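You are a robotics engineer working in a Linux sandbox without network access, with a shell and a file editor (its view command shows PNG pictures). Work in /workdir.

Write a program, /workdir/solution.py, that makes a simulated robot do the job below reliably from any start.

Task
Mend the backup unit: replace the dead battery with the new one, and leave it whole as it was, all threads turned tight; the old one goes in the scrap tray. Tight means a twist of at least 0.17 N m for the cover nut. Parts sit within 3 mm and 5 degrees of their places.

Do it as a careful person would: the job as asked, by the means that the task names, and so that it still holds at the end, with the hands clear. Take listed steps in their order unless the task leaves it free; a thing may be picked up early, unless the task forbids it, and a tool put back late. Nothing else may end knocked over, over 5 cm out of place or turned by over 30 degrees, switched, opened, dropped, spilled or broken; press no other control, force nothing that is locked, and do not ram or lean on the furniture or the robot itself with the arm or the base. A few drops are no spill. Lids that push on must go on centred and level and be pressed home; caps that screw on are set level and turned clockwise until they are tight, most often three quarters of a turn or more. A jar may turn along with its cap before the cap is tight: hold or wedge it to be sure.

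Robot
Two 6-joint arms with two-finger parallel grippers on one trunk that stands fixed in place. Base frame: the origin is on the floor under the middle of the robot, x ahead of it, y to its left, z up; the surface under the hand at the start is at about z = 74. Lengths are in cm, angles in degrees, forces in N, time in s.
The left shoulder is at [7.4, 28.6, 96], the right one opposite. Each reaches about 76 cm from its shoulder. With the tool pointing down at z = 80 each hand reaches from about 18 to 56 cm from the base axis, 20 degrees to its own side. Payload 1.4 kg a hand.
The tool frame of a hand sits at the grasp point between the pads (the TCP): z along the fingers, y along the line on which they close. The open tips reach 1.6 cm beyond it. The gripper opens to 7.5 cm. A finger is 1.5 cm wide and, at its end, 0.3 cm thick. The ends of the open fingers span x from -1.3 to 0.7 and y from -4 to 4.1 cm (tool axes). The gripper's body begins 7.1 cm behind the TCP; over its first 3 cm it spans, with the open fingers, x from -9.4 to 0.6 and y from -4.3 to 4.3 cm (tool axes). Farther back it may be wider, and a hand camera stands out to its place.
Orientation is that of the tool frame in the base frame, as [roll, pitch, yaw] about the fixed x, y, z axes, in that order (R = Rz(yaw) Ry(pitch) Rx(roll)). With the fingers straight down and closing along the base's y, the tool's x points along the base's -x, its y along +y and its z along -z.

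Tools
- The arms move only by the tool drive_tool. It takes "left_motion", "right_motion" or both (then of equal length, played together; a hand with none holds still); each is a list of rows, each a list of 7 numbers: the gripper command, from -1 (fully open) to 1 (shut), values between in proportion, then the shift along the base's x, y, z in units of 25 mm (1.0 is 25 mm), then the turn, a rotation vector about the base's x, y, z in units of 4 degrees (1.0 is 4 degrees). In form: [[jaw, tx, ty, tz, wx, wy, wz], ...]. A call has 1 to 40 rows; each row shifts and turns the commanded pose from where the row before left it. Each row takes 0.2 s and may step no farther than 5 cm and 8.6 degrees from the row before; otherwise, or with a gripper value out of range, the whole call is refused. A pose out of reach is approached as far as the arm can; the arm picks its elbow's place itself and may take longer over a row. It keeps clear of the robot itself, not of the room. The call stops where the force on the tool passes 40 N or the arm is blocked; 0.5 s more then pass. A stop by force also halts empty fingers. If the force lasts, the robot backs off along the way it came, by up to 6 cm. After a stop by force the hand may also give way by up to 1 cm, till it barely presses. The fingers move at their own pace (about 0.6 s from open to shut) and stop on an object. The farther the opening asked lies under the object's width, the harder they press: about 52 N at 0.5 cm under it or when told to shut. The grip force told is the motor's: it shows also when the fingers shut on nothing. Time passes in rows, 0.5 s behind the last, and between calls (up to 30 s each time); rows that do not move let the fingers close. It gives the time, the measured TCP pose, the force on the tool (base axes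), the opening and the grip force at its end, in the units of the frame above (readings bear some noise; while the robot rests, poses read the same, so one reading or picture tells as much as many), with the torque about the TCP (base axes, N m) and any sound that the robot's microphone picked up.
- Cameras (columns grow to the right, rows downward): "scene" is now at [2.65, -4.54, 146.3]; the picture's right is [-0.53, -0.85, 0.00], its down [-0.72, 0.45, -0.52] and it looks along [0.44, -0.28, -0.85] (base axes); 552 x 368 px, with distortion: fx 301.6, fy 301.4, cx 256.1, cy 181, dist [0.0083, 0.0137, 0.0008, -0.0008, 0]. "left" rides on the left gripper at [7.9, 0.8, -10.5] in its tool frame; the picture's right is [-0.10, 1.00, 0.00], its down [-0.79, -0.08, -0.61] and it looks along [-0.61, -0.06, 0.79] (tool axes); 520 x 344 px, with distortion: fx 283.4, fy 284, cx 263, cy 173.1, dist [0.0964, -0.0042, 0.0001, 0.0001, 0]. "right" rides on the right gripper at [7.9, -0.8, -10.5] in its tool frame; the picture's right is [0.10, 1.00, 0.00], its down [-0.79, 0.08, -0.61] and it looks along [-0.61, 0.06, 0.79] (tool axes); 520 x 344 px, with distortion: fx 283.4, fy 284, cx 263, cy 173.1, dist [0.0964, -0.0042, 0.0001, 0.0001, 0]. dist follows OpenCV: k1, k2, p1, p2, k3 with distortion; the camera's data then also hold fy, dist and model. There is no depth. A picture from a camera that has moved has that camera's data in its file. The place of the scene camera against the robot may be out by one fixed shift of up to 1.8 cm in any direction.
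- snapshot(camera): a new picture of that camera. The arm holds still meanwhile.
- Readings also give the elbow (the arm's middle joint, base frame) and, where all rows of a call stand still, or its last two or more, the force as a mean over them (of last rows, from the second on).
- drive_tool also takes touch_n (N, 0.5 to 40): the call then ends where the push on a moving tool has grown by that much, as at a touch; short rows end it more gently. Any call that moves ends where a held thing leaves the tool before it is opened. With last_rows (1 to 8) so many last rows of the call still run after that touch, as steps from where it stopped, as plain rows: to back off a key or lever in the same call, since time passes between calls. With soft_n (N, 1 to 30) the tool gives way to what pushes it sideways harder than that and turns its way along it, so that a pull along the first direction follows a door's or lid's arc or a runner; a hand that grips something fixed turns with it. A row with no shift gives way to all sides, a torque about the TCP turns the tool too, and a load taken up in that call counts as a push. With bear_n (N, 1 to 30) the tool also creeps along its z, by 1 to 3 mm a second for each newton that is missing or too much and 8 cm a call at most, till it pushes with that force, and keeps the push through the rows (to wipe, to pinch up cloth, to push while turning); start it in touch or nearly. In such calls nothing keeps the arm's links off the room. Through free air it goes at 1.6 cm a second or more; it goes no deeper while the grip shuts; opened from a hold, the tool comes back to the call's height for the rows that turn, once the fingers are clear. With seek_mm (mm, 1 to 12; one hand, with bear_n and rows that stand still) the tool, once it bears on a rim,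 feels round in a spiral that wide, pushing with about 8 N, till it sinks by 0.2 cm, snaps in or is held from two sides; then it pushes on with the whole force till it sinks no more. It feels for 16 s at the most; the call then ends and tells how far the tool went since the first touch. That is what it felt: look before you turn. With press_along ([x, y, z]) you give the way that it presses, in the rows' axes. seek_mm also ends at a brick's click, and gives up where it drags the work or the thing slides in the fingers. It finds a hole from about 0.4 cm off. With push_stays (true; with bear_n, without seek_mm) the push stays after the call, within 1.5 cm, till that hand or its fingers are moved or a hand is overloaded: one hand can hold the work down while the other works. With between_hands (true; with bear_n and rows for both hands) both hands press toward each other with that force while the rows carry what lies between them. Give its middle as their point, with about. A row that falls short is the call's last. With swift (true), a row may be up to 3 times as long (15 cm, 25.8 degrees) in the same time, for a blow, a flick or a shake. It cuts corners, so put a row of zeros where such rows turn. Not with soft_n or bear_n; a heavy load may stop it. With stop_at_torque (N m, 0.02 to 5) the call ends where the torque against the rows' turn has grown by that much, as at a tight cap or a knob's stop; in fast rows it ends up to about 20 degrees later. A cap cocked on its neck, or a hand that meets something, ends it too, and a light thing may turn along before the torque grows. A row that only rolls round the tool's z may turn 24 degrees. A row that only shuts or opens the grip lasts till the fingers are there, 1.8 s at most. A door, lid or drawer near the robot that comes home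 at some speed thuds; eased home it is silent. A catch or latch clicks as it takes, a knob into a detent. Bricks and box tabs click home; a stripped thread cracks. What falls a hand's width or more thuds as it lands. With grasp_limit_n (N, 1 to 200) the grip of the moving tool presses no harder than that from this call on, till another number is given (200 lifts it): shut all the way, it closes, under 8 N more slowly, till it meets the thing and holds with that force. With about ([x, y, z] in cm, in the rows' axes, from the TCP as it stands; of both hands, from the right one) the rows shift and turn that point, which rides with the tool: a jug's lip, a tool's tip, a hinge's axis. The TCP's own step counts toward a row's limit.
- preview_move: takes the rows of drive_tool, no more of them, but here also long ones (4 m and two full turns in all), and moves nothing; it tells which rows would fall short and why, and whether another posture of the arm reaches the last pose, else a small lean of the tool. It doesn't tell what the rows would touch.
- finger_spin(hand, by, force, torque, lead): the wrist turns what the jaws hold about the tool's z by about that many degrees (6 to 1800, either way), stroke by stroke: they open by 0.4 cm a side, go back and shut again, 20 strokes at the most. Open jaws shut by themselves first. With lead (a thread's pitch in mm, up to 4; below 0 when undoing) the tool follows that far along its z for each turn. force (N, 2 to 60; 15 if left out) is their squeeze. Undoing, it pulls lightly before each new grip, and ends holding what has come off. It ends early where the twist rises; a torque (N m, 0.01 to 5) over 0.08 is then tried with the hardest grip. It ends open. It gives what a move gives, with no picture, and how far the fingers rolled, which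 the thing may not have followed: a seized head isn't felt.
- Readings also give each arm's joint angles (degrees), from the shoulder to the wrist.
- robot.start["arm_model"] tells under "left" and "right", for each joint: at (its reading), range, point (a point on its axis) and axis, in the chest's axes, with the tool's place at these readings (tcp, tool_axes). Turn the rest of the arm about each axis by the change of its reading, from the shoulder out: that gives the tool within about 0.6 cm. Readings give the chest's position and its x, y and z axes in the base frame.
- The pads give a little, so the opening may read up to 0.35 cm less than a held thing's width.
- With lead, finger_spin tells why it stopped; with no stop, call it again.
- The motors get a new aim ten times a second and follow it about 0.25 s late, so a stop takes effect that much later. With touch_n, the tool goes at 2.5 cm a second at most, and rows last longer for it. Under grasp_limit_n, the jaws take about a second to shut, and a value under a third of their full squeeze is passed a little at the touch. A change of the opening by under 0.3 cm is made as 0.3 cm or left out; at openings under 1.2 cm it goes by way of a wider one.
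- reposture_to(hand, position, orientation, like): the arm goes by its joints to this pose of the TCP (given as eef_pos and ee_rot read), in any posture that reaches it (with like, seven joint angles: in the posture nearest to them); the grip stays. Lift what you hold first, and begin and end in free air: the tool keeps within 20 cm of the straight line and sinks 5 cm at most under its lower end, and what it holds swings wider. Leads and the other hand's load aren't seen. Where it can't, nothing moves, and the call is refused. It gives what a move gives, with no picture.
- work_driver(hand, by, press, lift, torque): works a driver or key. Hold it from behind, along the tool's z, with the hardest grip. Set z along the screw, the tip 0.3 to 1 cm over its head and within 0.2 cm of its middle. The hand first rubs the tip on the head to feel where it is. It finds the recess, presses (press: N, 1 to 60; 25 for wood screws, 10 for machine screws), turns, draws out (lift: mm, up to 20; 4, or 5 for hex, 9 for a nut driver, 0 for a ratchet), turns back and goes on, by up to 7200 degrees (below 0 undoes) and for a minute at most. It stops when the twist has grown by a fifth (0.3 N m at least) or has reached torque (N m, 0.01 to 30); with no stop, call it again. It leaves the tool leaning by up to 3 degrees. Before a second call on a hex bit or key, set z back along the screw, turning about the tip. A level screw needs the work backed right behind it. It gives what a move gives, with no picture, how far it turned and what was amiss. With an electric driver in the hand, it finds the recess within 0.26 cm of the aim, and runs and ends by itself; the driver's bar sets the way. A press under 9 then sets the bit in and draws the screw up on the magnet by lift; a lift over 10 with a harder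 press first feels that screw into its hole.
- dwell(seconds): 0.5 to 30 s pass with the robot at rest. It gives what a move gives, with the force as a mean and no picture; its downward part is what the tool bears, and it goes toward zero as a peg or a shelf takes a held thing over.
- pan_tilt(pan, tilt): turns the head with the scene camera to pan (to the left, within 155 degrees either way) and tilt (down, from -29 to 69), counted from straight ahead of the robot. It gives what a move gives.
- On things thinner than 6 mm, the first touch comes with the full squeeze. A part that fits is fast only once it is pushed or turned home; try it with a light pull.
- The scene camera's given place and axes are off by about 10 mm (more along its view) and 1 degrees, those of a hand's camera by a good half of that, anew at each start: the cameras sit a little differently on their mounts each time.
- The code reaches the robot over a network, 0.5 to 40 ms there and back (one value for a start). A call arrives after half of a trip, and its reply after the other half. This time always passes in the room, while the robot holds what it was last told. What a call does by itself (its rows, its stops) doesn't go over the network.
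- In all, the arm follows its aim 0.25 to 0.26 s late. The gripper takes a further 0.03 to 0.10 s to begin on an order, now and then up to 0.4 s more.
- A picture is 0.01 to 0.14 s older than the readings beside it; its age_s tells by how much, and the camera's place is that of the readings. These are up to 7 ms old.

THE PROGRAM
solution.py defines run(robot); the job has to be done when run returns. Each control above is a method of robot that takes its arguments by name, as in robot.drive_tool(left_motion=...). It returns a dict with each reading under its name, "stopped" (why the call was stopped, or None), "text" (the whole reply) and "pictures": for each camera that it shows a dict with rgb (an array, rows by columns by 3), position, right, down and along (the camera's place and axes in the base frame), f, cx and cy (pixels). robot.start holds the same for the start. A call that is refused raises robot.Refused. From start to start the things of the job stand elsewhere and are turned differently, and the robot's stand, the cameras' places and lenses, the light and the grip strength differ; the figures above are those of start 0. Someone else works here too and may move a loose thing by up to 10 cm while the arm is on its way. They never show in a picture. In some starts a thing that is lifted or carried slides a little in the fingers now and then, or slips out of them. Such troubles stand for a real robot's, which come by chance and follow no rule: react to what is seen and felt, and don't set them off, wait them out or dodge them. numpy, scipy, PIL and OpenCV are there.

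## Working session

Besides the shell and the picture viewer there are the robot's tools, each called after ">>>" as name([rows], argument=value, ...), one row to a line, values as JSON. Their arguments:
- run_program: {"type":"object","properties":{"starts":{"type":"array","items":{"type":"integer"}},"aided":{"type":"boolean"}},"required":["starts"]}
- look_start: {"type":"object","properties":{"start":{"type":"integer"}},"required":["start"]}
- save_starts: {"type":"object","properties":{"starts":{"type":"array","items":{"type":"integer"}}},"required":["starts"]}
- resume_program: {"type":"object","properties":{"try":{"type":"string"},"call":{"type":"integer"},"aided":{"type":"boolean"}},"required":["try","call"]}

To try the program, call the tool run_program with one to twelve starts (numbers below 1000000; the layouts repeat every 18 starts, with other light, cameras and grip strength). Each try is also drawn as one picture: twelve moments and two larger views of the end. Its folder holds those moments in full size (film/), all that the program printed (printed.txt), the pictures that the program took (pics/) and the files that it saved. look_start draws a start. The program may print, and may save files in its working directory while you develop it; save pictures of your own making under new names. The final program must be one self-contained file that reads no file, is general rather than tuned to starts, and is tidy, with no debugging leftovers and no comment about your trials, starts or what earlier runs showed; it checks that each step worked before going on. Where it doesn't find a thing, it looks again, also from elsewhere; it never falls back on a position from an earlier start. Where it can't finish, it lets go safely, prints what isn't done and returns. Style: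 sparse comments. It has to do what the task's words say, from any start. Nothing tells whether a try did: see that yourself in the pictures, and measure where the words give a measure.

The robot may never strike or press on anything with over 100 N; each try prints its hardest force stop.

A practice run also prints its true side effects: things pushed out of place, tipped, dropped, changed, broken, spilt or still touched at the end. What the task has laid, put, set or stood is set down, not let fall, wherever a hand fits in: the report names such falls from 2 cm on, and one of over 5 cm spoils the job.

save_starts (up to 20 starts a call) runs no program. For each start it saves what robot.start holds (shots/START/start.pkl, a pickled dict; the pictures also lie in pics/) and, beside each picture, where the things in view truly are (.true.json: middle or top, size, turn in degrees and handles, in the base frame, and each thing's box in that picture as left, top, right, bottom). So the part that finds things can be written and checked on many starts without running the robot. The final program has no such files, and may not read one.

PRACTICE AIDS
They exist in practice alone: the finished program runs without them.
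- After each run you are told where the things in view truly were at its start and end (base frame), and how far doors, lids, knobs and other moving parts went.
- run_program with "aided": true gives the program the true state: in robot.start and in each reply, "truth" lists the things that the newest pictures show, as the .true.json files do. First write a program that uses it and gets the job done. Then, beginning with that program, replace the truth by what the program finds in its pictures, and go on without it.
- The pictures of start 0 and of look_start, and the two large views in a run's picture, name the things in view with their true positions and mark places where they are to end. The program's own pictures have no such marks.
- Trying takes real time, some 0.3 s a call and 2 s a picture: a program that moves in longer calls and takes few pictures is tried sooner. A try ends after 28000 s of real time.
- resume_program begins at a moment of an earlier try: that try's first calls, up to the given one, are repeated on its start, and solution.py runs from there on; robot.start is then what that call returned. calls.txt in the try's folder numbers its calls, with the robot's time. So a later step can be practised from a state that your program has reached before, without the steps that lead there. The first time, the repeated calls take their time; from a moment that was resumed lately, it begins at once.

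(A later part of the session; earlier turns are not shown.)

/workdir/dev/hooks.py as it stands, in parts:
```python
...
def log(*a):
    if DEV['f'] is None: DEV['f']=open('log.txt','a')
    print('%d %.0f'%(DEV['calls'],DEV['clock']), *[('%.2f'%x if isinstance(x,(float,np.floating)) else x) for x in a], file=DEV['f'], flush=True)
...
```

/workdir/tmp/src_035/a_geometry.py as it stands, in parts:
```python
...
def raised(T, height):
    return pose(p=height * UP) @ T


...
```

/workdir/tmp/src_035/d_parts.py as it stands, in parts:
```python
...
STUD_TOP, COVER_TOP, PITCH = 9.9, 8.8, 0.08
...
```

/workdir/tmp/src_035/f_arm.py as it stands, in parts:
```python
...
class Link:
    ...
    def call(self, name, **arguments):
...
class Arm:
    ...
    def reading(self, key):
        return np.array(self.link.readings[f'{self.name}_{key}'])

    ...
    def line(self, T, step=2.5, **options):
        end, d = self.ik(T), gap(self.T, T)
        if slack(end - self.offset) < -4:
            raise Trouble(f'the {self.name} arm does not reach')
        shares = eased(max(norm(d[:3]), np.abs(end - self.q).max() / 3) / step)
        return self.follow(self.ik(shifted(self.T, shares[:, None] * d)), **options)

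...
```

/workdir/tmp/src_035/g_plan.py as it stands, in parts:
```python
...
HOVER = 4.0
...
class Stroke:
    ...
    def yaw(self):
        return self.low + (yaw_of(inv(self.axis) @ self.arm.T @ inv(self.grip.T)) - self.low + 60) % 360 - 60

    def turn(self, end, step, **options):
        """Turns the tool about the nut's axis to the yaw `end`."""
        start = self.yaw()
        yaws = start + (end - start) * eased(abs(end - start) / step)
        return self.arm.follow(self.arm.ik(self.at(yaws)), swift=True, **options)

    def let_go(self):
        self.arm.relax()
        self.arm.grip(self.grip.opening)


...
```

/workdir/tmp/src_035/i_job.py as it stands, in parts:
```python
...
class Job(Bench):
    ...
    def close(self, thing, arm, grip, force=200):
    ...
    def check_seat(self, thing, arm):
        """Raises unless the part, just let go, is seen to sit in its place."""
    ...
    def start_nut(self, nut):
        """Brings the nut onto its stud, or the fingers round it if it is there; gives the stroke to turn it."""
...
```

```bash
cd /workdir && cat src/d_parts.py && cat tmp/sm.py tmp/ed.py build.py
```

```text
# ---------------------------------------------------------------- the parts
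# The unit's frame: origin on the table under its middle, x along it, its label towards -y.

BEIGE, CREAM, WHITE, STEEL = (170, 172, 152), (218, 215, 170), (190, 190, 185), (150, 150, 150)
GREY, DARK, BLACK, HOLE = (75, 75, 78), (45, 45, 48), (38, 38, 38), (10, 10, 10)
ORANGE, RED, YELLOW, BLUE = (200, 115, 40), (150, 40, 40), (175, 150, 25), (45, 55, 105)
GREEN, BOARD, CASING, CORROSION = (60, 140, 80), (25, 55, 35), (44, 44, 44), (130, 150, 130)
STUDS = [(-7.2, -3.1), (7.2, -3.1)]
STUD_TOP, COVER_TOP, PITCH = 9.9, 8.8, 0.08


def case_shape():
    s = Shape(step=0.4)
    for k, (x, y) in zip((-1, 1), STUDS):
        s.box((-10, 10), (6.5 * k, 6.23 * k), (0.5, 4), GREY).box((10 * k, 9.73 * k), (-6.5, 6.5), (0.5, 4), GREY)
        s.cylinder(x, y, 0.25, (0.8, 7.5), GREY, 0).cylinder(x, y, 0.25, (7.5, STUD_TOP), STEEL, 0.5)
        for y, out in ((-4.42, -1), (0.02, 1)):
            s.box((4.93 * k, 5.26 * k), (y + 0.33 * out, y - 1.2 * out), (0.8, 2.9), DARK, step=0.3)
            s.box((3.73 * k, 5.26 * k), (y + 0.33 * out, y), (0.8, 2.9), DARK, step=0.3)
        s.box((1.8 * k, 1.57 * k), (1.9, 3.3), (1.3, 5), WHITE, step=0.25)
        s.box((-1.8, 1.8), (2.6 + 0.7 * k, 2.6 + 0.47 * k), (1.3, 5), WHITE, step=0.25)
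    s.box((-10, 10), (-6.5, 6.5), (0.5, 0.8), GREY, weight=0).box((-8.8, 8.8), (0.58, 5.65), (1.26, 1.3), BOARD)
    s.box((-8.5, -4.52), (1.6, 5.2), (1.3, 3.77), GREY)
    s.box((-7.56, -5.45), (1.33, 5.48), (1.3, 4), YELLOW, 0.3, step=0.3)
    for x, y in ((5, 4.4), (6.6, 4.4), (8, 2.4)):
        s.cylinder(x, y, 0.58, (1.3, 3.12), BLUE, step=0.3)
    return s


def cover_shape():
    s = Shape((0, 0, 4), 0.4).box((-10, 10), (-6.5, 6.5), (4, COVER_TOP), BEIGE)
    printed = (COVER_TOP, COVER_TOP + 0.01)
    for x in -8 + 0.801 * np.arange(20):
        s.box((x, x + 0.28), (2.83, 5.42), printed, BLACK, step=0.6)
    s.box((-3.51, 3.51), (-5.3, -2.29), printed, CREAM)
    return s.box((-3.16, 3.16), (-0.77, 0.77), (8.86, 10.96), BLACK, 0.2, step=0.25)


def nut_shape():
    s = Shape(step=0.2).cylinder(0, 0, 1.2, (0.42, 1.58), BLACK).cylinder(0, 0, 0.75, (0, 0.42), BLACK, 0)
    return s.cylinder(0, 0, 0.28, (1.58, 1.59), HOLE, step=0.15)


def bar_shape():
    s = Shape((0, -3.1, 6)).box((-8.2, 8.2), (-3.99, -2.21), (6, 6.47), ORANGE)
    for x, y in STUDS:
        s.cylinder(x, y, 0.34, (6.47, 6.48), BLACK, step=0.15)
    return s.box((-2.9, 2.9), (-3.8, -2.4), (6.47, 8.38), ORANGE, 0.35)


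def bridge_shape():
    s = Shape((0, 2.6, 4.2), 0.25).box((-1.8, 1.8), (1.83, 3.47), (5.08, 8.13), RED, 0.28)
    s.box((-1.2, 1.2), (2.5, 2.7), (4.2, 5.08), YELLOW, weight=0)
    return s.box((-1.2, 1.2), (-0.07, 1.83), (6.6, 6.93), RED).box((-4.2, 4.2), (-1.38, -0.07), (6.58, 6.93), RED, 0.06)


def battery_shape(dead):
    s = Shape().box((-4.85, 4.85), (-2.15, 2.15), (0, 5.2), CASING)
    s.box((-2, 2), (-1.7, 0.3), (5.2, 5.21), ORANGE if dead else GREEN).box((2.85, 4.25), (0.8, 1.9), (5.2, 5.34), RED)
    for k in (-1, 1):
        s.box((3.25 * k, 3.87 * k), (1, 1.84), (5.22, 5.6), STEEL, weight=0.5)
        if dead:
            s.box((2.3 * k, 4.2 * k), (-0.5, 1.3), (5.2, 5.21), CORROSION, weight=0)
    s.box((-4.28, 4.28), (-2.16, -2.15), (0.77, 3), STEEL if dead else WHITE)
    return s.box((-4.28, 4.28), (-2.16, -2.15), (3, 4.18), GREY if dead else GREEN)


def tray_shape():
    s = Shape(step=0.5).box((-7.5, 7.5), (-9.5, 9.5), (0, 0.4), RED, weight=0)
    for k in (-1, 1):
        s.box((-7.5, 7.5), (9.5 * k, 9.2 * k), (0, 3.5), RED).box((7.5 * k, 7.2 * k), (-9.5, 9.5), (0, 3.5), RED)
    return s


CASE, COVER, NUT, BAR, BRIDGE = case_shape(), cover_shape(), nut_shape(), bar_shape(), bridge_shape()
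DEAD, NEW, TRAY = battery_shape(dead=True), battery_shape(dead=False), tray_shape()
SHELL = Shape(step=0.4).box((-10, 10), (-6.5, 6.5), (0.5, 4), GREY).plus(COVER, (0, 0, 4))
CLOSED = SHELL.plus(NUT, (*STUDS[0], COVER_TOP)).plus(NUT, (*STUDS[1], COVER_TOP))


class Grip:
    """The tool's pose on a part."""

    def __init__(self, point, yaw, lean, width, cost=0.0):
        self.T, self.lean = pose(down(yaw, lean), point), lean
        self.width, self.opening = width, min(width + 2.2, 7.5)
        self.cost = cost + abs(lean - 8) / 25 + max(0, lean - 40) / 4

    def turned(self, angle):
        grip = copy.copy(self)
        grip.T = pose(rz(angle)) @ self.T
        return grip


class Thing:
    def __init__(self, name, shape, weight=0.0, seat=(0, 0, 0), grips=(), lift=0.0, entry=0.0, rest=np.eye(4)):
        self.name, self.shape, self.weight, self.grips = name, shape, weight, list(grips)
        self.seat, self.rest = pose(p=seat), rest  # its pose in the unit, and when lying on a table
        self.lift, self.entry = lift, entry  # heights over the seat: clear of its guides, meeting them
        self.T, self.hunch, self.claims = None, [], []
        self.inside, self.astray = False, False  # astray: it has fallen and may lie anyhow
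        corners = shape.blocks().reshape(-1, 3)
        low, high = corners.min(0), corners.max(0)
        self.points = np.transpose(combos(*np.linspace(low, high, 7).T[:2], [low[2]]))

    def shun(self, grip):
        """Makes a grip that failed, and those like it, a later choice."""
        for other in self.grips:
            other.cost += 3 * (norm(gap(other.T, grip.T) / np.repeat([1.2, 20], 3)) < 1)


def make_nut(name, stud):
    grips = [Grip((0, 0, 2.05), 0, lean, 2.3) for lean in (0, 8, 15, 22, 30, 38)]
    return Thing(name, NUT, 0.1, (*stud, COVER_TOP), grips, lift=4, entry=STUD_TOP - COVER_TOP)


def make_cover():
    leans = range(-8, 41, 8)
    grips = [Grip((0, 0, 6.75), yaw, lean, 1.55) for yaw in (0, 180) for lean in leans]
    grips += [Grip((0, 0, 6.6), yaw, lean, 6.3, cost=2) for yaw in (90, 270) for lean in leans]
    return Thing('cover', COVER, 2.0, (0, 0, 4), grips, lift=7, entry=1.4)


def make_bar():
    leans = range(-8, 41, 8)
    grips = [Grip((0, 0, 2.65), yaw, lean, 1.35, cost=1.5) for yaw in (0, 180) for lean in leans]
    grips += [Grip((0, 0, 2.5), yaw, lean, 5.6) for yaw in (90, 270) for lean in leans]
    return Thing('clamp bar', BAR, 0.3, (0, -3.1, 6), grips, lift=5.2, entry=STUD_TOP - 6)


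def make_bridge():
    grips = [Grip((0, 0, 3.6), yaw, lean, 3.55, cost) for yaw, cost in ((90, 0), (270, 3)) for lean in range(-24, 41, 8)]
    return Thing('contact bridge', BRIDGE, 0.3, (0, 2.6, 4.2), grips, lift=4, entry=0.8,
                 rest=pose(rx(32), (0, 0, 0.05)))


def make_battery(name, shape):
    grips = [Grip((x, 0, 4.4), yaw, lean, 4.3, abs(x) / 2)
             for x in (-3, -1.5, 0, 1.5, 3) for yaw in (0, 180) for lean in (-8, 0, 10, 20, 30, 40, 48, 55, 60)]
    return Thing(name, shape, 5.5, (0, -2.2, 0.8), grips, lift=6, entry=2.1)


import sys,re,glob
for pat in sys.argv[1:]:
  for d in sorted(glob.glob(f'/workdir/runs/{pat}*')):
    print('##',d.split('/')[-1])
    try: L=open(d+'/log.txt').read().splitlines()
    except FileNotFoundError: continue
    step=''; out=[]; do=[]
    for l in L:
        w=l.split(); k=w[2] if len(w)>2 else ''
        if k=='===': step=w[4]; continue
        show=k in('TROUBLE','SHORT','DROPPED','bad','pinch','slide','push','pushed','restored') or (k=='STOPPED' and 'torque grew' not in l) or (k=='spot' and step!='0')
        if k=='above':
            m=re.search(r'above (\D+) (\d+)',l); show=int(m.group(2))>0
        if k=='rubbed': show=True
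        if k=='see':
            m=re.search(r'fit (\S+) (\d+) like (\S+) \[(.*?)\]',l); g=[float(x) for x in m.group(4).split()]
            show=float(m.group(1))<.5 or float(m.group(3))<.5 or max(map(abs,g[:2]))>1
        if k=='gauge':
            m=re.search(r'fit (\S+) (\d+) in tool \[(.*?)\]',l); g=[float(x) for x in m.group(3).split()]
            show=float(m.group(1))<.55 or max(map(abs,g[:3]))>.4 or max(map(abs,g[3:]))>3
        if k=='seat':
            m=re.search(r'(\S+) \[(.*?)\]',l); g=[float(x) for x in m.group(2).split()]
            show=float(m.group(1))<.5 or max(map(abs,g[:3]))>.2 or max(map(abs,g[3:5]))>2.5
        if k=='do' and 'True' in l: show=True
        if k=='route' and 'NONE' in l: show=True
        if show: print(' s'+step,re.sub(r'\s+',' ',l.replace('np.float64','').replace('array',''))[:170])
def sub(f,a,b,n=1):
    f='/workdir/src/'+f if not f.startswith('/') else f
    s=open(f).read(); assert s.count(a)>=1,(f,a); assert n!=1 or s.count(a)==1,('many',f,a); open(f,'w').write(s.replace(a,b))
def cut(f,a,b,new):
    """replace from the start of a up to (not including) b"""
    f='/workdir/src/'+f
    s=open(f).read(); assert s.count(a)==1,(f,a,s.count(a)); i=s.index(a); j=s.index(b,i+len(a)) if b else len(s); open(f,'w').write(s[:i]+new+s[j:])
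import glob,sys
final='final' in sys.argv
files=sorted(glob.glob('/workdir/src/[a-y]_*.py'))+[a for a in sys.argv[1:] if a.endswith('.py')]
text=''.join(open(f).read() for f in files)
if final: text=''.join(l for l in text.splitlines(True) if not l.rstrip().endswith('#DEV'))
text=text.rstrip()+'\n'
compile(text,'solution.py','exec')
open('/workdir/dev/sol.py','w').write(text)
if 'lib' not in sys.argv: open('/workdir/solution.py','w').write(text)
print(len(text.splitlines()),'lines')
```

```bash
cd /workdir && tail -30 runs/036_start68/log.txt | cut -c1-200; echo; grep -n " do \| stroke\|STEP\|TROUBLE\|seat" runs/036_start72/log.txt | tail -90 | sed 's/np.float64//g; s/  */ /g' | cut -c1-170
```

```text
167 301 pull [-0.04  0.04  0.1  -0.47  0.43  0.2 ] [-4.7  2.7 -9.3]
170 305 back [ 0.08  0.08 -0.11  0.04  0.   -0.01]
172 310 undo 2160 [ 0.58  0.16  1.13  0.21 -1.68 -0.23] [-7.6  2.7 -0.8] [-0.07 -0.01 -0.09] 2.23
173 311 pull [ 0.4  -0.01  1.39 -0.03 -0.97  0.01] [-5.   1.5 -0.7]
174 313 pull [ 0.39 -0.03  2.53 -0.11 -1.01  0.04] [ 7.  -1.7 -1. ]
175 314 lift left nut [-0.03  0.07  0.18  0.18 -0.06  0.01] [ 1.1 -0.2 -2.6]
176 314 snap 25 left
176 314 gauge left nut fit 0.82 40 in tool [-0.2  -0.01 -0.22  0.04 -0.06 -0.05] width 2.23 [35.23 30.58 30.64]
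176 314 route left nut NONE
176 314 route left nut NONE
176 314 TROUBLE there is no way to move the left nut
176 314 route left nut NONE
176 314 route left nut NONE
176 314 TROUBLE there is no way to move the left nut
176 314 route left nut NONE
176 314 route left nut NONE
176 314 TROUBLE there is no way to move the left nut
176 314 route left nut NONE
176 314 route left nut NONE
176 314 TROUBLE there is no way to move the left nut
176 314 route left nut NONE
176 314 route left nut NONE
176 314 TROUBLE there is no way to move the left nut
176 314 route left nut NONE
176 314 route left nut NONE
176 314 TROUBLE there is no way to move the left nut
176 314 route left nut NONE
176 314 route left nut NONE
177 316 STOPPED stopped in row 1 (left hand): the force on the tool changed by as much as was asked; the commanded pose now lies on the row's line, as far along as the tool got
181 323 travel left 1 0 [-55.  -5.  92.  75.  90.   0.] miss [ 0.38  0.25 -1.39  1.58 -0.48  1.07]

413:546 931 do 1941.95 False False [-0.08 0.06 -0.38 0.05 0.6 -0. ] [-7.9 -8.1 1.9] [ 0.02 -0.05 0.08] 2.18
414:551 940 do 2036.43 False False [-0.02 0.03 -0.2 -0.09 0.3 -0.01] [-7.6 -6. 1.8] [-0.03 -0.04 0.1 ] 2.14
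415:556 949 do 2130.74 False False [-0.03 0.05 -0.21 -0.48 0.78 -0. ] [-8. -7.3 1.3] [-0.01 -0.22 0.22] 2.14
417:561 956 do 2224.71 True False [ 0.12 -0. 0.04 0.12 -0.37 0. ] [-6.9 -3.2 -2. ] [ 0.16 -0.09 -0.1 ] 2.14
418:566 963 do 2244.71 False False [-0.08 0.01 -0.33 -0.28 0.05 -0. ] [-2.3 -1.3 1.4] [ 0.09 -0.11 0.23] 2.24
420:571 970 do 2264.71 True False [ 0.11 0.04 0.12 0.26 -1.04 -0. ] [-4.6 -1.9 -2.6] [ 0.05 0.03 -0.01] 2.11
421:576 977 do 2285.63 False False [-0.1 0.02 -0.4 -0.18 0.13 -0. ] [-2.8 -3.1 2.5] [ 0.03 -0.04 0.26] 2.27
423:581 984 do 2305.63 True False [ 0.1 0.04 0.15 0.31 -1. -0. ] [-5.3 -3.4 -1.1] [ 0.1 0.04 -0.06] 2.14
424:586 991 do 2329.79 False False [-0.16 0. -0.35 -0.65 0.48 0. ] [-4.5 -3.9 1.8] [-0.03 -0.09 0.23] 2.27
426:591 997 do 2349.79 True False [ 0.12 0.15 0.09 0.13 -0.78 0. ] [-9.1 -4.5 -2.4] [ 0.07 0.02 -0.12] 2.27
427:596 1004 do 2369.79 False False [-0.2 -0.01 -0.4 -0.67 0.31 0. ] [-4.9 -4.1 0.8] [ 0.01 -0.19 0.23] 2.27
429:601 1011 do 2389.79 True False [-0.02 0.09 0.09 0.16 -0.83 -0. ] [ 2.4 1.8 -1.9] [-0.06 -0.06 -0.03] 2.11
430:606 1018 do 2411.70 False False [-0.22 -0.01 -0.38 -0.8 0.59 0. ] [-5.8 -4. 2.2] [-0.11 -0.07 0.36] 2.27
432:611 1023 do 2431.70 True False [ 0.07 0.1 0.09 -0.01 -0.67 0. ] [-7.8 -3.6 -2.9] [ 0.12 -0.06 -0.1 ] 2.27
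433:616 1030 do 2451.70 False False [-0.15 0.03 -0.26 -0.57 -0.02 -0. ] [-0.2 -1.2 2.8] [-0.1 -0.13 0.32] 2.24
435:621 1035 do 2471.70 True False [ 0.09 0.04 0.08 -0.04 -1.05 0. ] [-9.4 -3. -3.8] [ 0.25 -0.35 -0.17] 2.24
436:626 1042 do 2491.70 False False [-0.25 0. -0.25 -0.7 0.26 -0. ] [3.7 1.8 1.2] [-0.11 0.05 0.27] 2.21
438:631 1048 do 2511.70 True False [ 0.15 0.2 0.11 0.25 -1.12 -0. ] [-6.6 -2.9 -1.7] [ 0.16 0.07 -0.04] 2.11
439:636 1056 do 2531.70 False False [-0.23 -0.01 -0.31 -0.85 0.59 0. ] [-5.9 -4.4 1.8] [-0.05 -0.18 0.19] 2.21
441:641 1062 do 2551.70 True False [ 0.04 0.01 0.06 0.01 -0.65 0. ] [-8.1 -4. -2.1] [ 0.02 -0.14 -0.19] 2.11
442:646 1069 do 2571.70 False False [-0.21 0.01 -0.34 -0.72 0.39 0. ] [-5.4 -3.7 1.6] [-0.04 0.02 0.24] 2.24
444:651 1074 do 2591.70 True False [ 0.06 0.14 0.09 0.11 -0.95 0. ] [-11.3 -3.9 -2. ] [ 0.15 -0.13 -0.16] 2.21
445:656 1081 do 2611.70 False False [-0.2 0.04 -0.28 -0.67 0.29 -0. ] [-3.2 -2.7 2.8] [-0.07 -0.12 0.1 ] 2.18
447:661 1087 do 2631.70 True False [ 0.01 -0.02 -0.05 -0.05 -0.61 0. ] [-6.8 -3.6 -2.3] [ 0.09 0.19 -0.16] 2.11
448:666 1094 do 2651.70 False False [-0.27 -0.01 -0.31 -0.82 0.57 0. ] [-6. -3.7 0.9] [-0.11 -0.34 0.22] 2.21
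450:671 1100 do 2671.70 True False [ 0.01 0.02 0.01 0.04 -0.84 -0. ] [-6.2 -3.1 -1.2] [-0.08 0.3 -0.01] 2.11
451:676 1106 do 2691.70 False False [-0.2 0.02 -0.35 -0.82 0.46 0. ] [-5.6 -3.7 1.7] [-0.11 -0.17 0.21] 2.24
453:681 1112 do 2711.70 True False [-0.03 -0.04 -0.11 -0.18 -0.57 0. ] [-6.5 -3.9 -1.6] [ 0.19 0.16 -0.13] 2.14
454:686 1119 do 2731.70 False False [-0.17 0.05 -0.24 -0.75 0.31 0. ] [-4.5 -4.8 1.5] [ 0. -0.21 0.26] 2.24
456:691 1125 do 2751.70 True False [ 0.04 0.06 -0.15 -0.42 -0.53 0. ] [-11.2 -4.6 -3.5] [ 0.12 -0.15 -0.13] 2.24
457:696 1132 do 2771.70 False False [-0.22 0. -0.35 -0.78 0.57 0. ] [-2.6 -2.1 2.3] [-0.1 -0.09 0.2 ] 2.21
459:701 1138 do 2791.70 True False [ 0.04 0.1 0.04 0.07 -0.8 -0. ] [-5.8 -3.4 -1.6] [ 0.3 0.02 -0.06] 2.11
460:706 1144 do 2811.70 False False [-0.23 -0.01 -0.34 -0.81 0.57 0. ] [-9.3 -7.2 2.2] [-0.11 -0.3 0.29] 2.24
462:711 1150 do 2831.70 True False [-0.01 -0.04 -0.1 -0.15 -0.56 0. ] [-6.5 -3.1 -2. ] [ 0.22 -0.05 -0.1 ] 2.14
463:716 1157 do 2851.70 False False [-0.17 0.03 -0.27 -0.63 0.15 -0. ] [-5.5 -4.2 1.2] [-0.06 -0.09 0.25] 2.24
465:721 1162 do 2871.70 True False [ 0.08 0.06 -0.06 -0.36 -0.73 0. ] [-12.1 -3.9 -1.6] [ 0.06 0.13 -0.12] 2.24
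466:726 1169 do 2891.70 False False [-0.23 0.04 -0.31 -0.78 0.48 0. ] [-9.4 -6.3 2. ] [-0.05 -0.28 0.23] 2.18
468:731 1175 do 2911.70 True False [-0. 0.02 -0.03 0.12 -0.83 -0. ] [-4.8 -1.1 -0.6] [ 0.13 0.44 -0.14] 2.11
469:736 1182 do 2931.70 False False [-0.23 0. -0.37 -0.75 0.39 0. ] [-4.8 -4.3 2.4] [ 0. -0.03 0.25] 2.24
471:741 1188 do 2951.70 True False [ 0.05 0.11 0.05 0.1 -0.79 -0. ] [-6.3 -1.4 -1.9] [ 0.22 -0.21 -0.11] 2.11
472:746 1194 do 2971.83 False False [-0.25 -0.02 -0.31 -0.8 0.59 0. ] [-3.6 -3.2 1.3] [-0.01 -0.14 0.32] 2.24
474:751 1200 do 2991.83 True False [ 0.06 0.04 -0.05 -0.17 -0.7 0. ] [-10.3 -3.7 -2.6] [-0.01 -0.07 -0.12] 2.24
475:756 1207 do 3011.83 False False [-0.21 0.02 -0.21 -0.48 -0.05 -0. ] [-2.5 -2.8 2.5] [-0.06 -0.06 0.21] 2.21
477:761 1213 do 3031.83 True False [-0.03 -0.04 0.06 -0.02 -0.68 0. ] [-7.3 -3.2 -2.6] [ 0.14 -0.1 -0.12] 2.11
478:766 1220 do 3051.83 False False [-0.25 0. -0.29 -0.71 0.48 0. ] [ 0.4 -1. 3.1] [-0.11 0.05 0.21] 2.21
480:771 1226 do 3071.83 True False [-0.03 -0.01 -0.04 0.01 -0.75 -0. ] [-4.1 -1.3 -2.3] [ 0.02 0.36 -0.07] 2.11
481:776 1232 do 3091.83 False False [-0.25 -0.01 -0.34 -0.82 0.52 0. ] [-2.6 -2.1 2.9] [-0.05 -0.13 0.26] 2.24
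483:781 1237 do 3111.83 True False [ 0.03 0.03 -0.13 -0.1 -0.62 0. ] [-8.2 -2.3 -1.4] [ 0.03 0.04 -0.08] 2.24
484:786 1244 do 3131.83 False False [-0.21 0.01 -0.23 -0.62 0.07 -0. ] [-4.7 -3.1 2.3] [-0.07 -0.26 0.15] 2.21
486:791 1250 do 3151.83 True False [ 0. -0.01 -0.08 -0.14 -0.7 0. ] [-6.4 -3.5 -2.7] [ 0.02 0.11 -0.08] 2.11
487:796 1256 do 3171.83 False False [-0.18 0.05 -0.23 -0.64 0.17 -0. ] [-3.7 -3.1 2.7] [ 0.03 -0.1 0.28] 2.24
489:801 1262 do 3191.83 True False [-0.02 0.02 -0. -0.18 -0.68 0. ] [-5.5 -2.9 -1.8] [ 0.1 0.28 -0.06] 2.11
490:806 1269 do 3211.83 False False [-0.11 0.12 -0.15 -0.54 -0.08 -0. ] [3.6 1.3 3.3] [-0.18 -0.01 0.34] 2.24
492:811 1274 do 3231.83 True False [ 0.05 0.04 -0.1 -0.04 -0.81 0. ] [-9.9 -3.3 -3.9] [ 0.11 -0.19 -0.16] 2.24
495:816 1280 seat left nut 0.86 [ 0.26 0.09 0.14 -0.14 -0.05 -0.01]
496:816 1280 TROUBLE the left nut does not get tight
497:816 1280 stroke right 38 -215 -125 -170
503:825 1290 do 0 True False [ 0.31 -0.1 -0. -0.42 -0.46 -0.01] [2.3 1.6 2.2] [ 0. -0.11 -0.11] 2.14
504:830 1297 do 21.37 False False [ 0.05 -0.03 -0.21 -0.01 -0.06 -0. ] [-1.9 -2. 3.6] [-0.02 0.11 0.07] 2.21
506:835 1304 do 41.37 True False [-0.06 -0.02 -0.16 0.29 -0.34 0. ] [-8.7 -2.9 -2.6] [ 0.07 0.1 -0.13] 2.18
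507:840 1311 do 66.80 False False [-0.14 -0.08 -0.2 -0.5 0.01 -0. ] [-4. -3.9 1.9] [ 0.02 -0.03 0.22] 2.30
509:845 1318 do 86.80 True False [-0.47 -0.38 -0.03 -0.82 0.41 0. ] [-7.1 -2.6 -1.2] [ 0.04 -0.04 -0.16] 2.18
510:850 1325 do 118.27 False False [ 0.03 -0. -0.26 -0.32 0.08 -0. ] [-3.7 -3.6 2.8] [-0.05 -0.01 0.21] 2.27
512:855 1330 do 138.27 True False [-0.18 -0.08 -0.12 0.11 -0.03 0.01] [-12.8 -6. -1.9] [ 0.13 -0.05 0.06] 2.18
513:860 1337 do 158.27 False True [-0.02 -0.01 -0.19 -0.4 -0.11 -0. ] [-1.7 -3. 2.6] [-0.07 0.16 0.76] 2.21
516:864 1341 seat left nut 0.88 [ 0.29 0.05 0.16 -0.19 0.13 -0.01]
517:864 1341 === STEP 13 tighten the right nut cpu 61
518:864 1341 stroke right 15 -275 -60 -170
540:883 1369 do 0 False False [-0.17 -0.09 -0.1 -0.18 -0.33 0.01] [-7. -7.1 1.9] [ 0.01 -0.05 0.07] 2.30
541:888 1382 do 104.91 False False [-0.19 0.12 -0.08 0.24 -0.09 0.01] [-2. -1.6 2. ] [-0.01 -0.12 0.06] 2.27
542:893 1395 do 319.67 False False [-0.25 0.19 -0.03 0.55 -0.08 0.01] [-3.6 -3.9 2. ] [ 0.02 -0.06 0.04] 2.18
543:898 1407 do 533.71 False False [-0.12 0.18 -0.13 0.61 -0. 0.01] [2.9 1.8 2.6] [-0.07 -0.16 0.12] 2.21
544:903 1420 do 748.48 False False [-0.23 0.16 -0.15 0.45 -0.19 0.01] [-5.3 -4.6 1.7] [-0.04 -0.07 0.09] 2.27
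545:908 1434 do 962.97 False False [-0.2 0.08 -0.17 0.57 -0.08 0.01] [-8.1 -5.2 2. ] [ 0.02 -0.14 0.12] 2.30
546:913 1446 do 1177.35 False False [-0.28 0.24 -0.16 0.52 0.07 0.01] [-4.8 -4.4 2.2] [-0.19 0.19 0.06] 2.18
547:918 1459 do 1391.83 False False [-0.22 0.15 -0.18 0.57 -0.1 0.01] [-5.5 -4.6 1.4] [-0.01 -0.12 0.08] 2.21
548:923 1472 do 1606.22 False False [-0.33 0.25 -0.2 0.61 0.03 0.01] [-8.8 -6.8 1. ] [0.01 0.02 0.1 ] 2.30
549:928 1486 do 1820.55 False False [-0.21 0.12 -0.18 0.56 -0.02 0.01] [-6.2 -5.1 2. ] [ 0.01 -0.18 0.09] 2.30
551:933 1498 do 2035.51 True False [-0.37 0.07 -0.13 -0.02 0.5 0. ] [1.6 2.8 1.9] [-0.03 -0.03 -0.15] 2.18
552:938 1506 do 2208.78 False False [-0.12 -0.01 -0.18 -0.54 0.42 0.01] [-1.8 -3.5 1.2] [0.25 0.03 0.22] 2.27
554:943 1512 do 2228.78 True False [ 0.02 -0.28 -0.02 -0.57 -0.25 0. ] [-4.8 -2.3 -3. ] [-0.01 0.01 -0.07] 2.18
555:948 1520 do 2248.78 False False [-0.02 0.04 -0.17 -0.28 0.25 0.01] [-3.6 -2.8 0. ] [ 0.06 -0.09 0.21] 2.27
557:953 1526 do 2268.78 True False [ 0.02 -0.28 0.13 -0.61 0.34 0. ] [-6.7 -3.8 -0.5] [-0.15 0.01 -0.12] 2.18
558:958 1535 do 2288.78 False False [-0.08 0.03 -0.18 -0.43 0.37 0.01] [-4.5 -4.4 3.2] [0.1 0.09 0.27] 2.30
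560:963 1541 do 2308.78 True False [-0.04 -0.21 -0.1 -0.07 0.03 0. ] [-6.5 -3. -2.5] [ 0.05 0.04 -0.13] 2.14
561:968 1549 do 2328.78 False False [-0.1 -0.04 -0.04 -0.26 0.15 0.01] [ 3.5 1.6 -0.2] [-0.06 0.07 0.36] 2.30
563:973 1556 do 2348.78 True False [ 0.13 -0.32 -0.08 -0.33 -0.15 0. ] [-5.3 -1.4 -1.4] [-0.27 0.12 -0.13] 2.14
564:978 1563 do 2368.78 False True [ 0.1 0.11 -0.04 0.03 -0.44 0.01] [-0.2 -0.9 -0.6] [ 0.37 -0.05 0.47] 2.27
567:982 1566 seat right nut 0.86 [ 0.14 -0.11 0.03 0.04 -0.08 0.02]
568:982 1566 === STEP 14 clear the hands cpu 64
```

```bash
cd /workdir && cat > tmp/do1.py <<'E'
import glob,re,sys
for d in sorted(glob.glob('runs/03[2-6]_*')):
    try: L=open(d+'/log.txt').read().splitlines()
    except: continue
    seq=[];lean=None
    def flush():
        global seq
        if seq:
            k=next((i for i,s in enumerate(seq) if s[1] or s[2]),len(seq))
            base=max([s[3] for s in seq[:k]] or [0])
            print(d[5:],lean,'base %.2f'%base,' '.join(f"{s[0]:.0f}{'S' if s[1] else 'T' if s[2] else ''}({s[3]:.2f})" for s in seq[k:k+8]), '..%d'%(len(seq)-k) if len(seq)-k>8 else '')
        seq=[]
    for l in L:
        w=l.split()
        if len(w)>2 and w[2]=='stroke': flush(); lean=w[4]
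        if len(w)>2 and w[2]=='do':
            g=re.findall(r'\[(.*?)\]',l)
            seq.append((float(w[3]),w[4]=='True',w[5]=='True',float(g[2].split()[2])))
    flush()
E
python tmp/do1.py | tail -90
```

```text
034_start34 15 base 0.30 2256S(0.01) 2298(0.19) 2318S(0.07) 2338(0.30) 2358S(-0.04) 2378(0.34) 2398S(-0.14) 2418(0.25) ..10
034_start34 15 base 0.13 2039S(0.06) 2197T(0.48) 
034_start50 30 base 0.16 2084S(-0.11) 2180(0.28) 2200S(-0.07) 2220(0.36) 2240S(-0.12) 2260T(0.61) 
034_start50 15 base 0.12 2170S(-0.19) 2227(0.27) 2247S(-0.05) 2267T(0.39) 
035_start36 38 base 0.15 2139S(0.02) 2213(0.30) 2233S(-0.02) 2253T(0.37) 
035_start36 15 base 0.13 2197S(-0.06) 2223T(0.41) 
035_start38 15 base 0.13 2036S(-0.15) 2217(0.21) 2237S(-0.11) 2257(0.28) 2277S(-0.16) 2297(0.31) 2317S(-0.20) 2337T(0.40) 
035_start38 15 base 0.13 2149S(-0.19) 2243T(0.45) 
035_start42 30 base 0.12 2166S(-0.10) 2205(0.23) 2225S(-0.11) 2245(0.24) 2265S(-0.05) 2285(0.28) 2305S(-0.07) 2325(0.32) ..10
035_start42 15 base 0.13 2044S(-0.15) 2245(0.34) 2265S(-0.10) 2288(0.30) 2308S(-0.16) 2334(0.19) 2354S(-0.13) 2374(0.25) ..26
035_start44 15 base 0.13 2038S(-0.06) 2205(0.07) 2225S(-0.07) 2245(0.18) 2265S(-0.03) 2285(0.13) 2305S(-0.06) 2325(0.07) ..14
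035_start44 38 base 0.16 2150S(-0.07) 2217(0.12) 2237S(-0.08) 2264(0.26) 2284S(-0.19) 2320(0.33) 2340S(-0.02) 2360T(0.39) 
035_start45 15 base 0.14 2037S(-0.07) 2200T(0.40) 
035_start45 15 base 0.15 2037S(-0.04) 2218(0.17) 2238S(-0.11) 2258(0.33) 2278S(-0.13) 2298(0.18) 2318S(-0.11) 2338(0.28) ..12
035_start47 15 base 0.11 2041S(-0.07) 2231T(0.42) 
035_start47 15 base 0.10 2037S(-0.10) 2205(0.10) 2225S(-0.05) 2245(0.04) 2265S(0.00) 2285(0.17) 2305S(0.02) 2325(0.08) ..12
035_start48 15 base 0.13 2041S(-0.07) 2201(0.21) 2221S(-0.16) 2251(0.14) 2271S(-0.03) 2291(0.04) 2311S(-0.11) 2331(0.07) ..14
035_start48 30 base 0.15 2141S(-0.18) 2210(0.23) 2230S(-0.12) 2250(0.17) 2270S(-0.02) 2290(0.22) 2310S(-0.11) 2330T(0.46) 
035_start51 15 base 0.13 2036S(-0.05) 2207(0.14) 2227S(0.03) 2247(0.15) 2267S(0.03) 2287(0.24) 2307S(-0.18) 2327(0.34) ..10
035_start51 15 base 0.12 2037S(-0.10) 2203(0.17) 2223S(-0.02) 2259(0.05) 2279S(0.02) 2299(0.06) 2319S(0.06) 2339(0.12) ..12
035_start53 15 base 0.33 2200S(-0.09) 2220T(0.48) 
035_start53 15 base 0.10 1834S(-0.09) 1875(0.09) 1895(0.14) 2069S(0.05) 2214(0.26) 2234S(-0.12) 2254(0.18) 2274S(-0.15) ..13
035_start57 15 base 0.15 2042S(0.00) 2192T(0.39) 
035_start57 30 base 0.14 2094S(0.06) 2178(0.25) 2198S(0.07) 2218(0.22) 2238S(-0.16) 2258(0.33) 2278S(-0.07) 2298T(0.48) 
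036_start55 15 base 0.13 2038S(-0.15) 2240T(0.42) 
036_start55 15 base 0.25 2251S(-0.05) 2271(0.23) 2291S(-0.09) 2311(0.26) 2331S(-0.12) 2351T(0.45) 
036_start58 15 base 0.15 2041S(-0.04) 2190T(0.40) 
036_start58 15 base 0.12 2036S(-0.14) 2220(0.31) 2240S(-0.09) 2260(0.23) 2280S(-0.10) 2300T(0.54) 
036_start59 15 base 0.10 2043S(-0.10) 2237T(0.56) 
036_start59 15 base 0.13 2037S(-0.09) 2216(0.21) 2236S(-0.12) 2256(0.31) 2276S(-0.06) 2296T(0.44) 
036_start61 15 base 0.13 2047S(0.01) 2192T(0.47) 
036_start61 38 base 0.13 2167S(-0.12) 2213(0.26) 2233S(-0.09) 2253(0.35) 2273S(-0.07) 2293(0.32) 2313S(-0.12) 2333T(0.49) 
036_start64 38 base 0.12 2094S(-0.07) 2204(0.33) 2224S(-0.12) 2251(0.13) 2271S(-0.13) 2305(0.18) 2325S(-0.05) 2345(0.33) ..10
036_start64 15 base 0.09 2041S(0.04) 2242T(0.46) 
036_start67 0 base 0.12 2081S(0.00) 2195T(0.41) 
036_start67 15 base 0.36 2222S(-0.08) 2258T(0.52) 
036_start70 15 base 0.12 2041S(-0.17) 2234T(0.55) 
036_start70 15 base 0.14 2036S(-0.15) 2234T(0.52) 
036_start71 15 base 0.13 2038S(-0.09) 2239T(0.44) 
036_start71 15 base 0.12 2124S(-0.12) 2250(0.33) 2270S(-0.05) 2290T(0.52) 
036_start72 38 base 0.22 2225S(-0.10) 2245(0.23) 2265S(-0.01) 2286(0.26) 2306S(-0.06) 2330(0.23) 2350S(-0.12) 2370(0.23) ..51
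036_start72 38 base 0.00 0S(-0.11) 21(0.07) 41S(-0.13) 67(0.22) 87S(-0.16) 118(0.21) 138S(0.06) 158T(0.76) 
036_start72 15 base 0.12 2036S(-0.15) 2209(0.22) 2229S(-0.07) 2249(0.21) 2269S(-0.12) 2289(0.27) 2309S(-0.13) 2329(0.36) ..10
036_start74 15 base 0.12 2035S(-0.10) 2214(0.25) 2234S(-0.18) 2254(0.31) 2274S(-0.07) 2294(0.33) 2314S(-0.19) 2334T(0.40) 
036_start74 15 base 0.13 2044S(-0.15) 2207(0.13) 2227S(-0.03) 2261(0.04) 2281S(-0.05) 2348(0.07) 2368S(-0.11) 2388(0.13) ..12
036_start78 30 base 0.14 2186S(-0.06) 2206T(0.46) 
036_start78 15 base 0.11 2041S(0.03) 2189(0.24) 2209S(-0.11) 2229T(0.43) 
```

```bash
cd /workdir && grep -n "STEP" runs/036_start72/log.txt | tail -4; grep "STEP" runs/036_start68/log.txt; grep STEP runs/035_start47/log.txt | tail -3; cat dev/hooks.py | head -80; cat > tmp/x_stair.py <<'E'


def _screw(self, nut):
    stroke = self.start_nut(nut)
    arm, turned = stroke.arm, 0
    while turned < 9 * 360:
        self.close(nut, arm, stroke.grip, 30)
        start = stroke.yaw()
        ok = stroke.turn(stroke.low, 12, push=2.5, stop_at_torque=0.3)
        gain = start - stroke.yaw()
        turned += gain
        log('do', turned, ok, arm.reading('torque'))
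        if not ok:
            break
        stroke.let_go()
        stroke.axis = raised(stroke.axis, -PITCH * gain / 360 * (turned < 6.5 * 360))
        stroke.turn(stroke.high, 20)
    for force in (30, 50, 200):
        stroke.let_go()
        stroke.turn(stroke.best + 25, 20)
        self.close(nut, arm, stroke.grip, force)
        log('closed', force, arm.reading('grip_force'), arm.width, arm.reading('torque'))
        y0 = stroke.yaw()
        for k in range(1, 15):
            stroke.turn(y0 - 3 * k, 2, push=2.5)
            log('stair', k * 3, round(y0 - stroke.yaw(), 1), arm.reading('torque'), arm.reading('contact_force'), arm.width)
            if arm.reading('torque')[2] > 0.6:
                break
        self.link.call('dwell', seconds=2)
        log('after dwell', arm.reading('torque'))
    stroke.let_go()
    arm.line(raised(arm.T, HOVER), step=1)
    self.check_seat(nut, arm)


Job.screw = _screw
E
python build.py tmp/x_stair.py
```

```text
344:400 680 === STEP 11 fit the cover cpu 52
370:423 716 === STEP 12 tighten the left nut cpu 56
517:864 1341 === STEP 13 tighten the right nut cpu 61
568:982 1566 === STEP 14 clear the hands cpu 64
0 0 === STEP 0 find the things cpu 0
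46 85 === STEP 1 bring the new battery within reach cpu 18
86 154 === STEP 2 take off the left nut cpu 27
362 640 === STEP 12 tighten the left nut cpu 48
440 808 === STEP 13 tighten the right nut cpu 51
571 1048 === STEP 14 clear the hands cpu 55
import pickle, os, time, glob, numpy as np, cv2
np.set_printoptions(precision=2, suppress=True, linewidth=200)
DEV=dict(n=0, calls=0, clock=0, truth=[], f=None, t0=time.process_time())
def log(*a):
    if DEV['f'] is None: DEV['f']=open('log.txt','a')
    print('%d %.0f'%(DEV['calls'],DEV['clock']), *[('%.2f'%x if isinstance(x,(float,np.floating)) else x) for x in a], file=DEV['f'], flush=True)
def keep(name, obj):
    with open(name+'.pkl','ab') as f: pickle.dump(obj,f)
def note_call(r):
    DEV['calls']+=1; DEV['clock']=r.get('clock',DEV['clock']); DEV['truth']=r.get('truth',DEV['truth'])
def keep_view(v, cam, r, **k):
    v.n=DEV['n']; v.cam=cam
    pickle.dump(dict(cam=cam,pic=v.picture,camera=v.camera,hidden=np.packbits(v.hidden),truth=DEV['truth'],r={a:b for a,b in r.items() if a not in('pictures','truth','text','arm_model')},**k),open('snap%03d.pkl'%DEV['n'],'wb'))
    log('snap',DEV['n'],cam); DEV['n']+=1
def keep_marks(v):
    if hasattr(v,'n') and hasattr(v,'marks'): pickle.dump(v.marks,open('marks%03d.pkl'%v.n,'wb'))
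NAMES={'backup unit':'backup unit case','left nut':'cover nut','right nut':'cover nut','cover':'backup unit cover'}
def error(name,T,shape):
    best=None
    for t in DEV['truth'] or []:
        if t['name']==NAMES.get(name,name):
            P=shape.blocks().reshape(-1,3); c=(P.min(0)+P.max(0))/2
            if name=='backup unit': c[2]=4.95
            if 'top' in t: c[2]=.4
            d=np.r_[T[:3,:3]@c+T[:3,3]-t.get('centre',t.get('top')),(np.degrees(np.arctan2(T[1,0],T[0,0]))-t['yaw']+180)%360-180]
            if best is None or np.abs(d[:3]).sum()<np.abs(best[:3]).sum(): best=d
    return best
def show_route(route):
    return ' ; '.join('%s x%.1f yaw%.0f lean%.0f ->(%.0f,%.0f,%.0f) c%.1f'%(l.arm.name[0],l.grip.T[0,3],np.degrees(np.arctan2(-l.grip.T[0,1],l.grip.T[1,1])),l.grip.lean,*l.target[:2,3],np.degrees(np.arctan2(l.target[1,0],l.target[0,0])),l.cost) for l in route) or 'NONE'
def state(job):
    s={k:v for k,v in job.__dict__.items() if isinstance(v,(np.ndarray,float,int))}
    s['_arms']=[{k:v for k,v in a.__dict__.items() if k not in('link','load','hold')} for a in job.arms]
    s['_things']=[{k:getattr(t,k) for k in('T','inside','claims','astray')} for t in job.things]
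    return s
def checkpoint(job,i,name):
    log('=== STEP',i,name,'cpu %.0f'%(time.process_time()-DEV['t0']))
    r=job.link.readings
    pickle.dump((i,r['clock'],r['left_eef_pos'],r['right_eef_pos'],state(job),DEV['calls']),open('ck_%02d.pkl'%i,'wb'))
def load_state(job,s):
    s=dict(s)
    for a,d in zip(job.arms,s.pop('_arms')): a.__dict__.update(d)
    for t,d in zip(job.things,s.pop('_things')): t.__dict__.update(d)
    job.__dict__.update(s)
def restore(job,g):
    r=job.link.readings
    if r['clock']<1: return 0
    for f in sorted(glob.glob('/workdir/runs/*/ck_*.pkl'),reverse=True):
        i,c,l,rr,s,n=pickle.load(open(f,'rb'))
        if abs(c-r['clock'])<.15 and np.abs(np.r_[l,rr]-np.r_[r['left_eef_pos'],r['right_eef_pos']]).max()<.1:
            load_state(job,s); DEV['calls']=n; log('restored',f); return i
    raise RuntimeError('no checkpoint')
def keep_track(view,job,kind,thing,T,spread,others,frame,match):
    keep_marks(view)
    names={id(t.shape):t.name for t in job.things}
    keep('tracks',dict(n=view.n,kind=kind,thing=thing.name,inside=[t.name for t in job.things if t.inside],T=T,spread=spread,others=[(names[id(s)],U) for s,U in others],frame=frame,out=match.T,fit=match.fit))
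2057 lines
```

>>> resume_program(try="036_start72", call=716, aided=true)

```text
start 72: the program crashed; ended at 1157 s after 0 calls; force stops 0; side effects: ups nut0 is still touched; picture: runs/037_start72/film.png
truly, at the start (base frame, cm): backup unit case middle [49.4, -6.7, 78.9], turned -157.0 degrees; new battery middle [31.5, -49.3, 76.8], turned 148.0 degrees; backup unit cover middle [49.4, -6.7, 81.5], turned -157.0 degrees; cover nut middle [54.8, -1.0, 83.6], turned -157.0 degrees; cover nut middle [41.6, -6.6, 83.6], turned -157.0 degrees; scrap tray middle [14.4, -50.8, 75.7], turned -140.0 degrees; backup unit leaflet middle [47.0, -58.8, 87.3], turned -135.0 degrees
truly, at the end (base frame, cm): backup unit case middle [49.4, -6.6, 78.9], turned -157.0 degrees; backup unit cover middle [49.6, -6.6, 81.5], turned -156.0 degrees; cover nut middle [54.8, -1.0, 83.6], turned -101.0 degrees; cover nut middle [37.4, -26.6, 74.8], turned -160.0 degrees; dead battery middle [14.2, -50.2, 77.2], turned 130.0 degrees; screen cloth middle [80.2, 12.1, 74.3], its own corners [[65.9, 11.1, 74.3], [80.6, -2.0, 74.3], [93.9, 12.8, 74.3], [79.1, 25.9, 74.3]], 100% lying open; screwdriver middle [95.4, -8.1, 75.1], turned 135.0 degrees
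Traceback (most recent call last):
  File "solution.py", line 2011, in run
    first = restore(job, globals())  #DEV
  File "/workdir/dev/hooks.py", line 51, in restore
    raise RuntimeError('no checkpoint')
RuntimeError: no checkpoint
```

>>> resume_program(try="036_start72", call=423, aided=true)

```text
start 72: the program ran to its end; ended at 1253 s after 303 calls; force stops 0; side effects: none; picture: runs/038_start72/film.png
truly, at the start (base frame, cm): backup unit case middle [49.4, -6.7, 78.9], turned -157.0 degrees; new battery middle [31.5, -49.3, 76.8], turned 148.0 degrees; backup unit cover middle [49.4, -6.7, 81.5], turned -157.0 degrees; cover nut middle [54.8, -1.0, 83.6], turned -157.0 degrees; cover nut middle [41.6, -6.6, 83.6], turned -157.0 degrees; scrap tray middle [14.4, -50.8, 75.7], turned -140.0 degrees; backup unit leaflet middle [47.0, -58.8, 87.3], turned -135.0 degrees
truly, at the end (base frame, cm): backup unit case middle [49.4, -6.6, 78.9], turned -158.0 degrees; backup unit cover middle [49.6, -6.7, 81.5], turned -158.0 degrees; cover nut middle [54.9, -1.0, 83.6], turned -121.0 degrees; cover nut middle [41.5, -6.5, 83.6], turned 103.0 degrees; scrap tray middle [14.4, -50.8, 75.7], turned -140.0 degrees; backup unit leaflet middle [47.0, -58.8, 87.3], turned -135.0 degrees; folded orange t-shirt middle [-5.0, -69.6, 76.9], turned -134.0 degrees; folded orange t-shirt middle [-4.2, -71.3, 74.9], turned -136.0 degrees
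The battery is replaced and the unit is closed.
```

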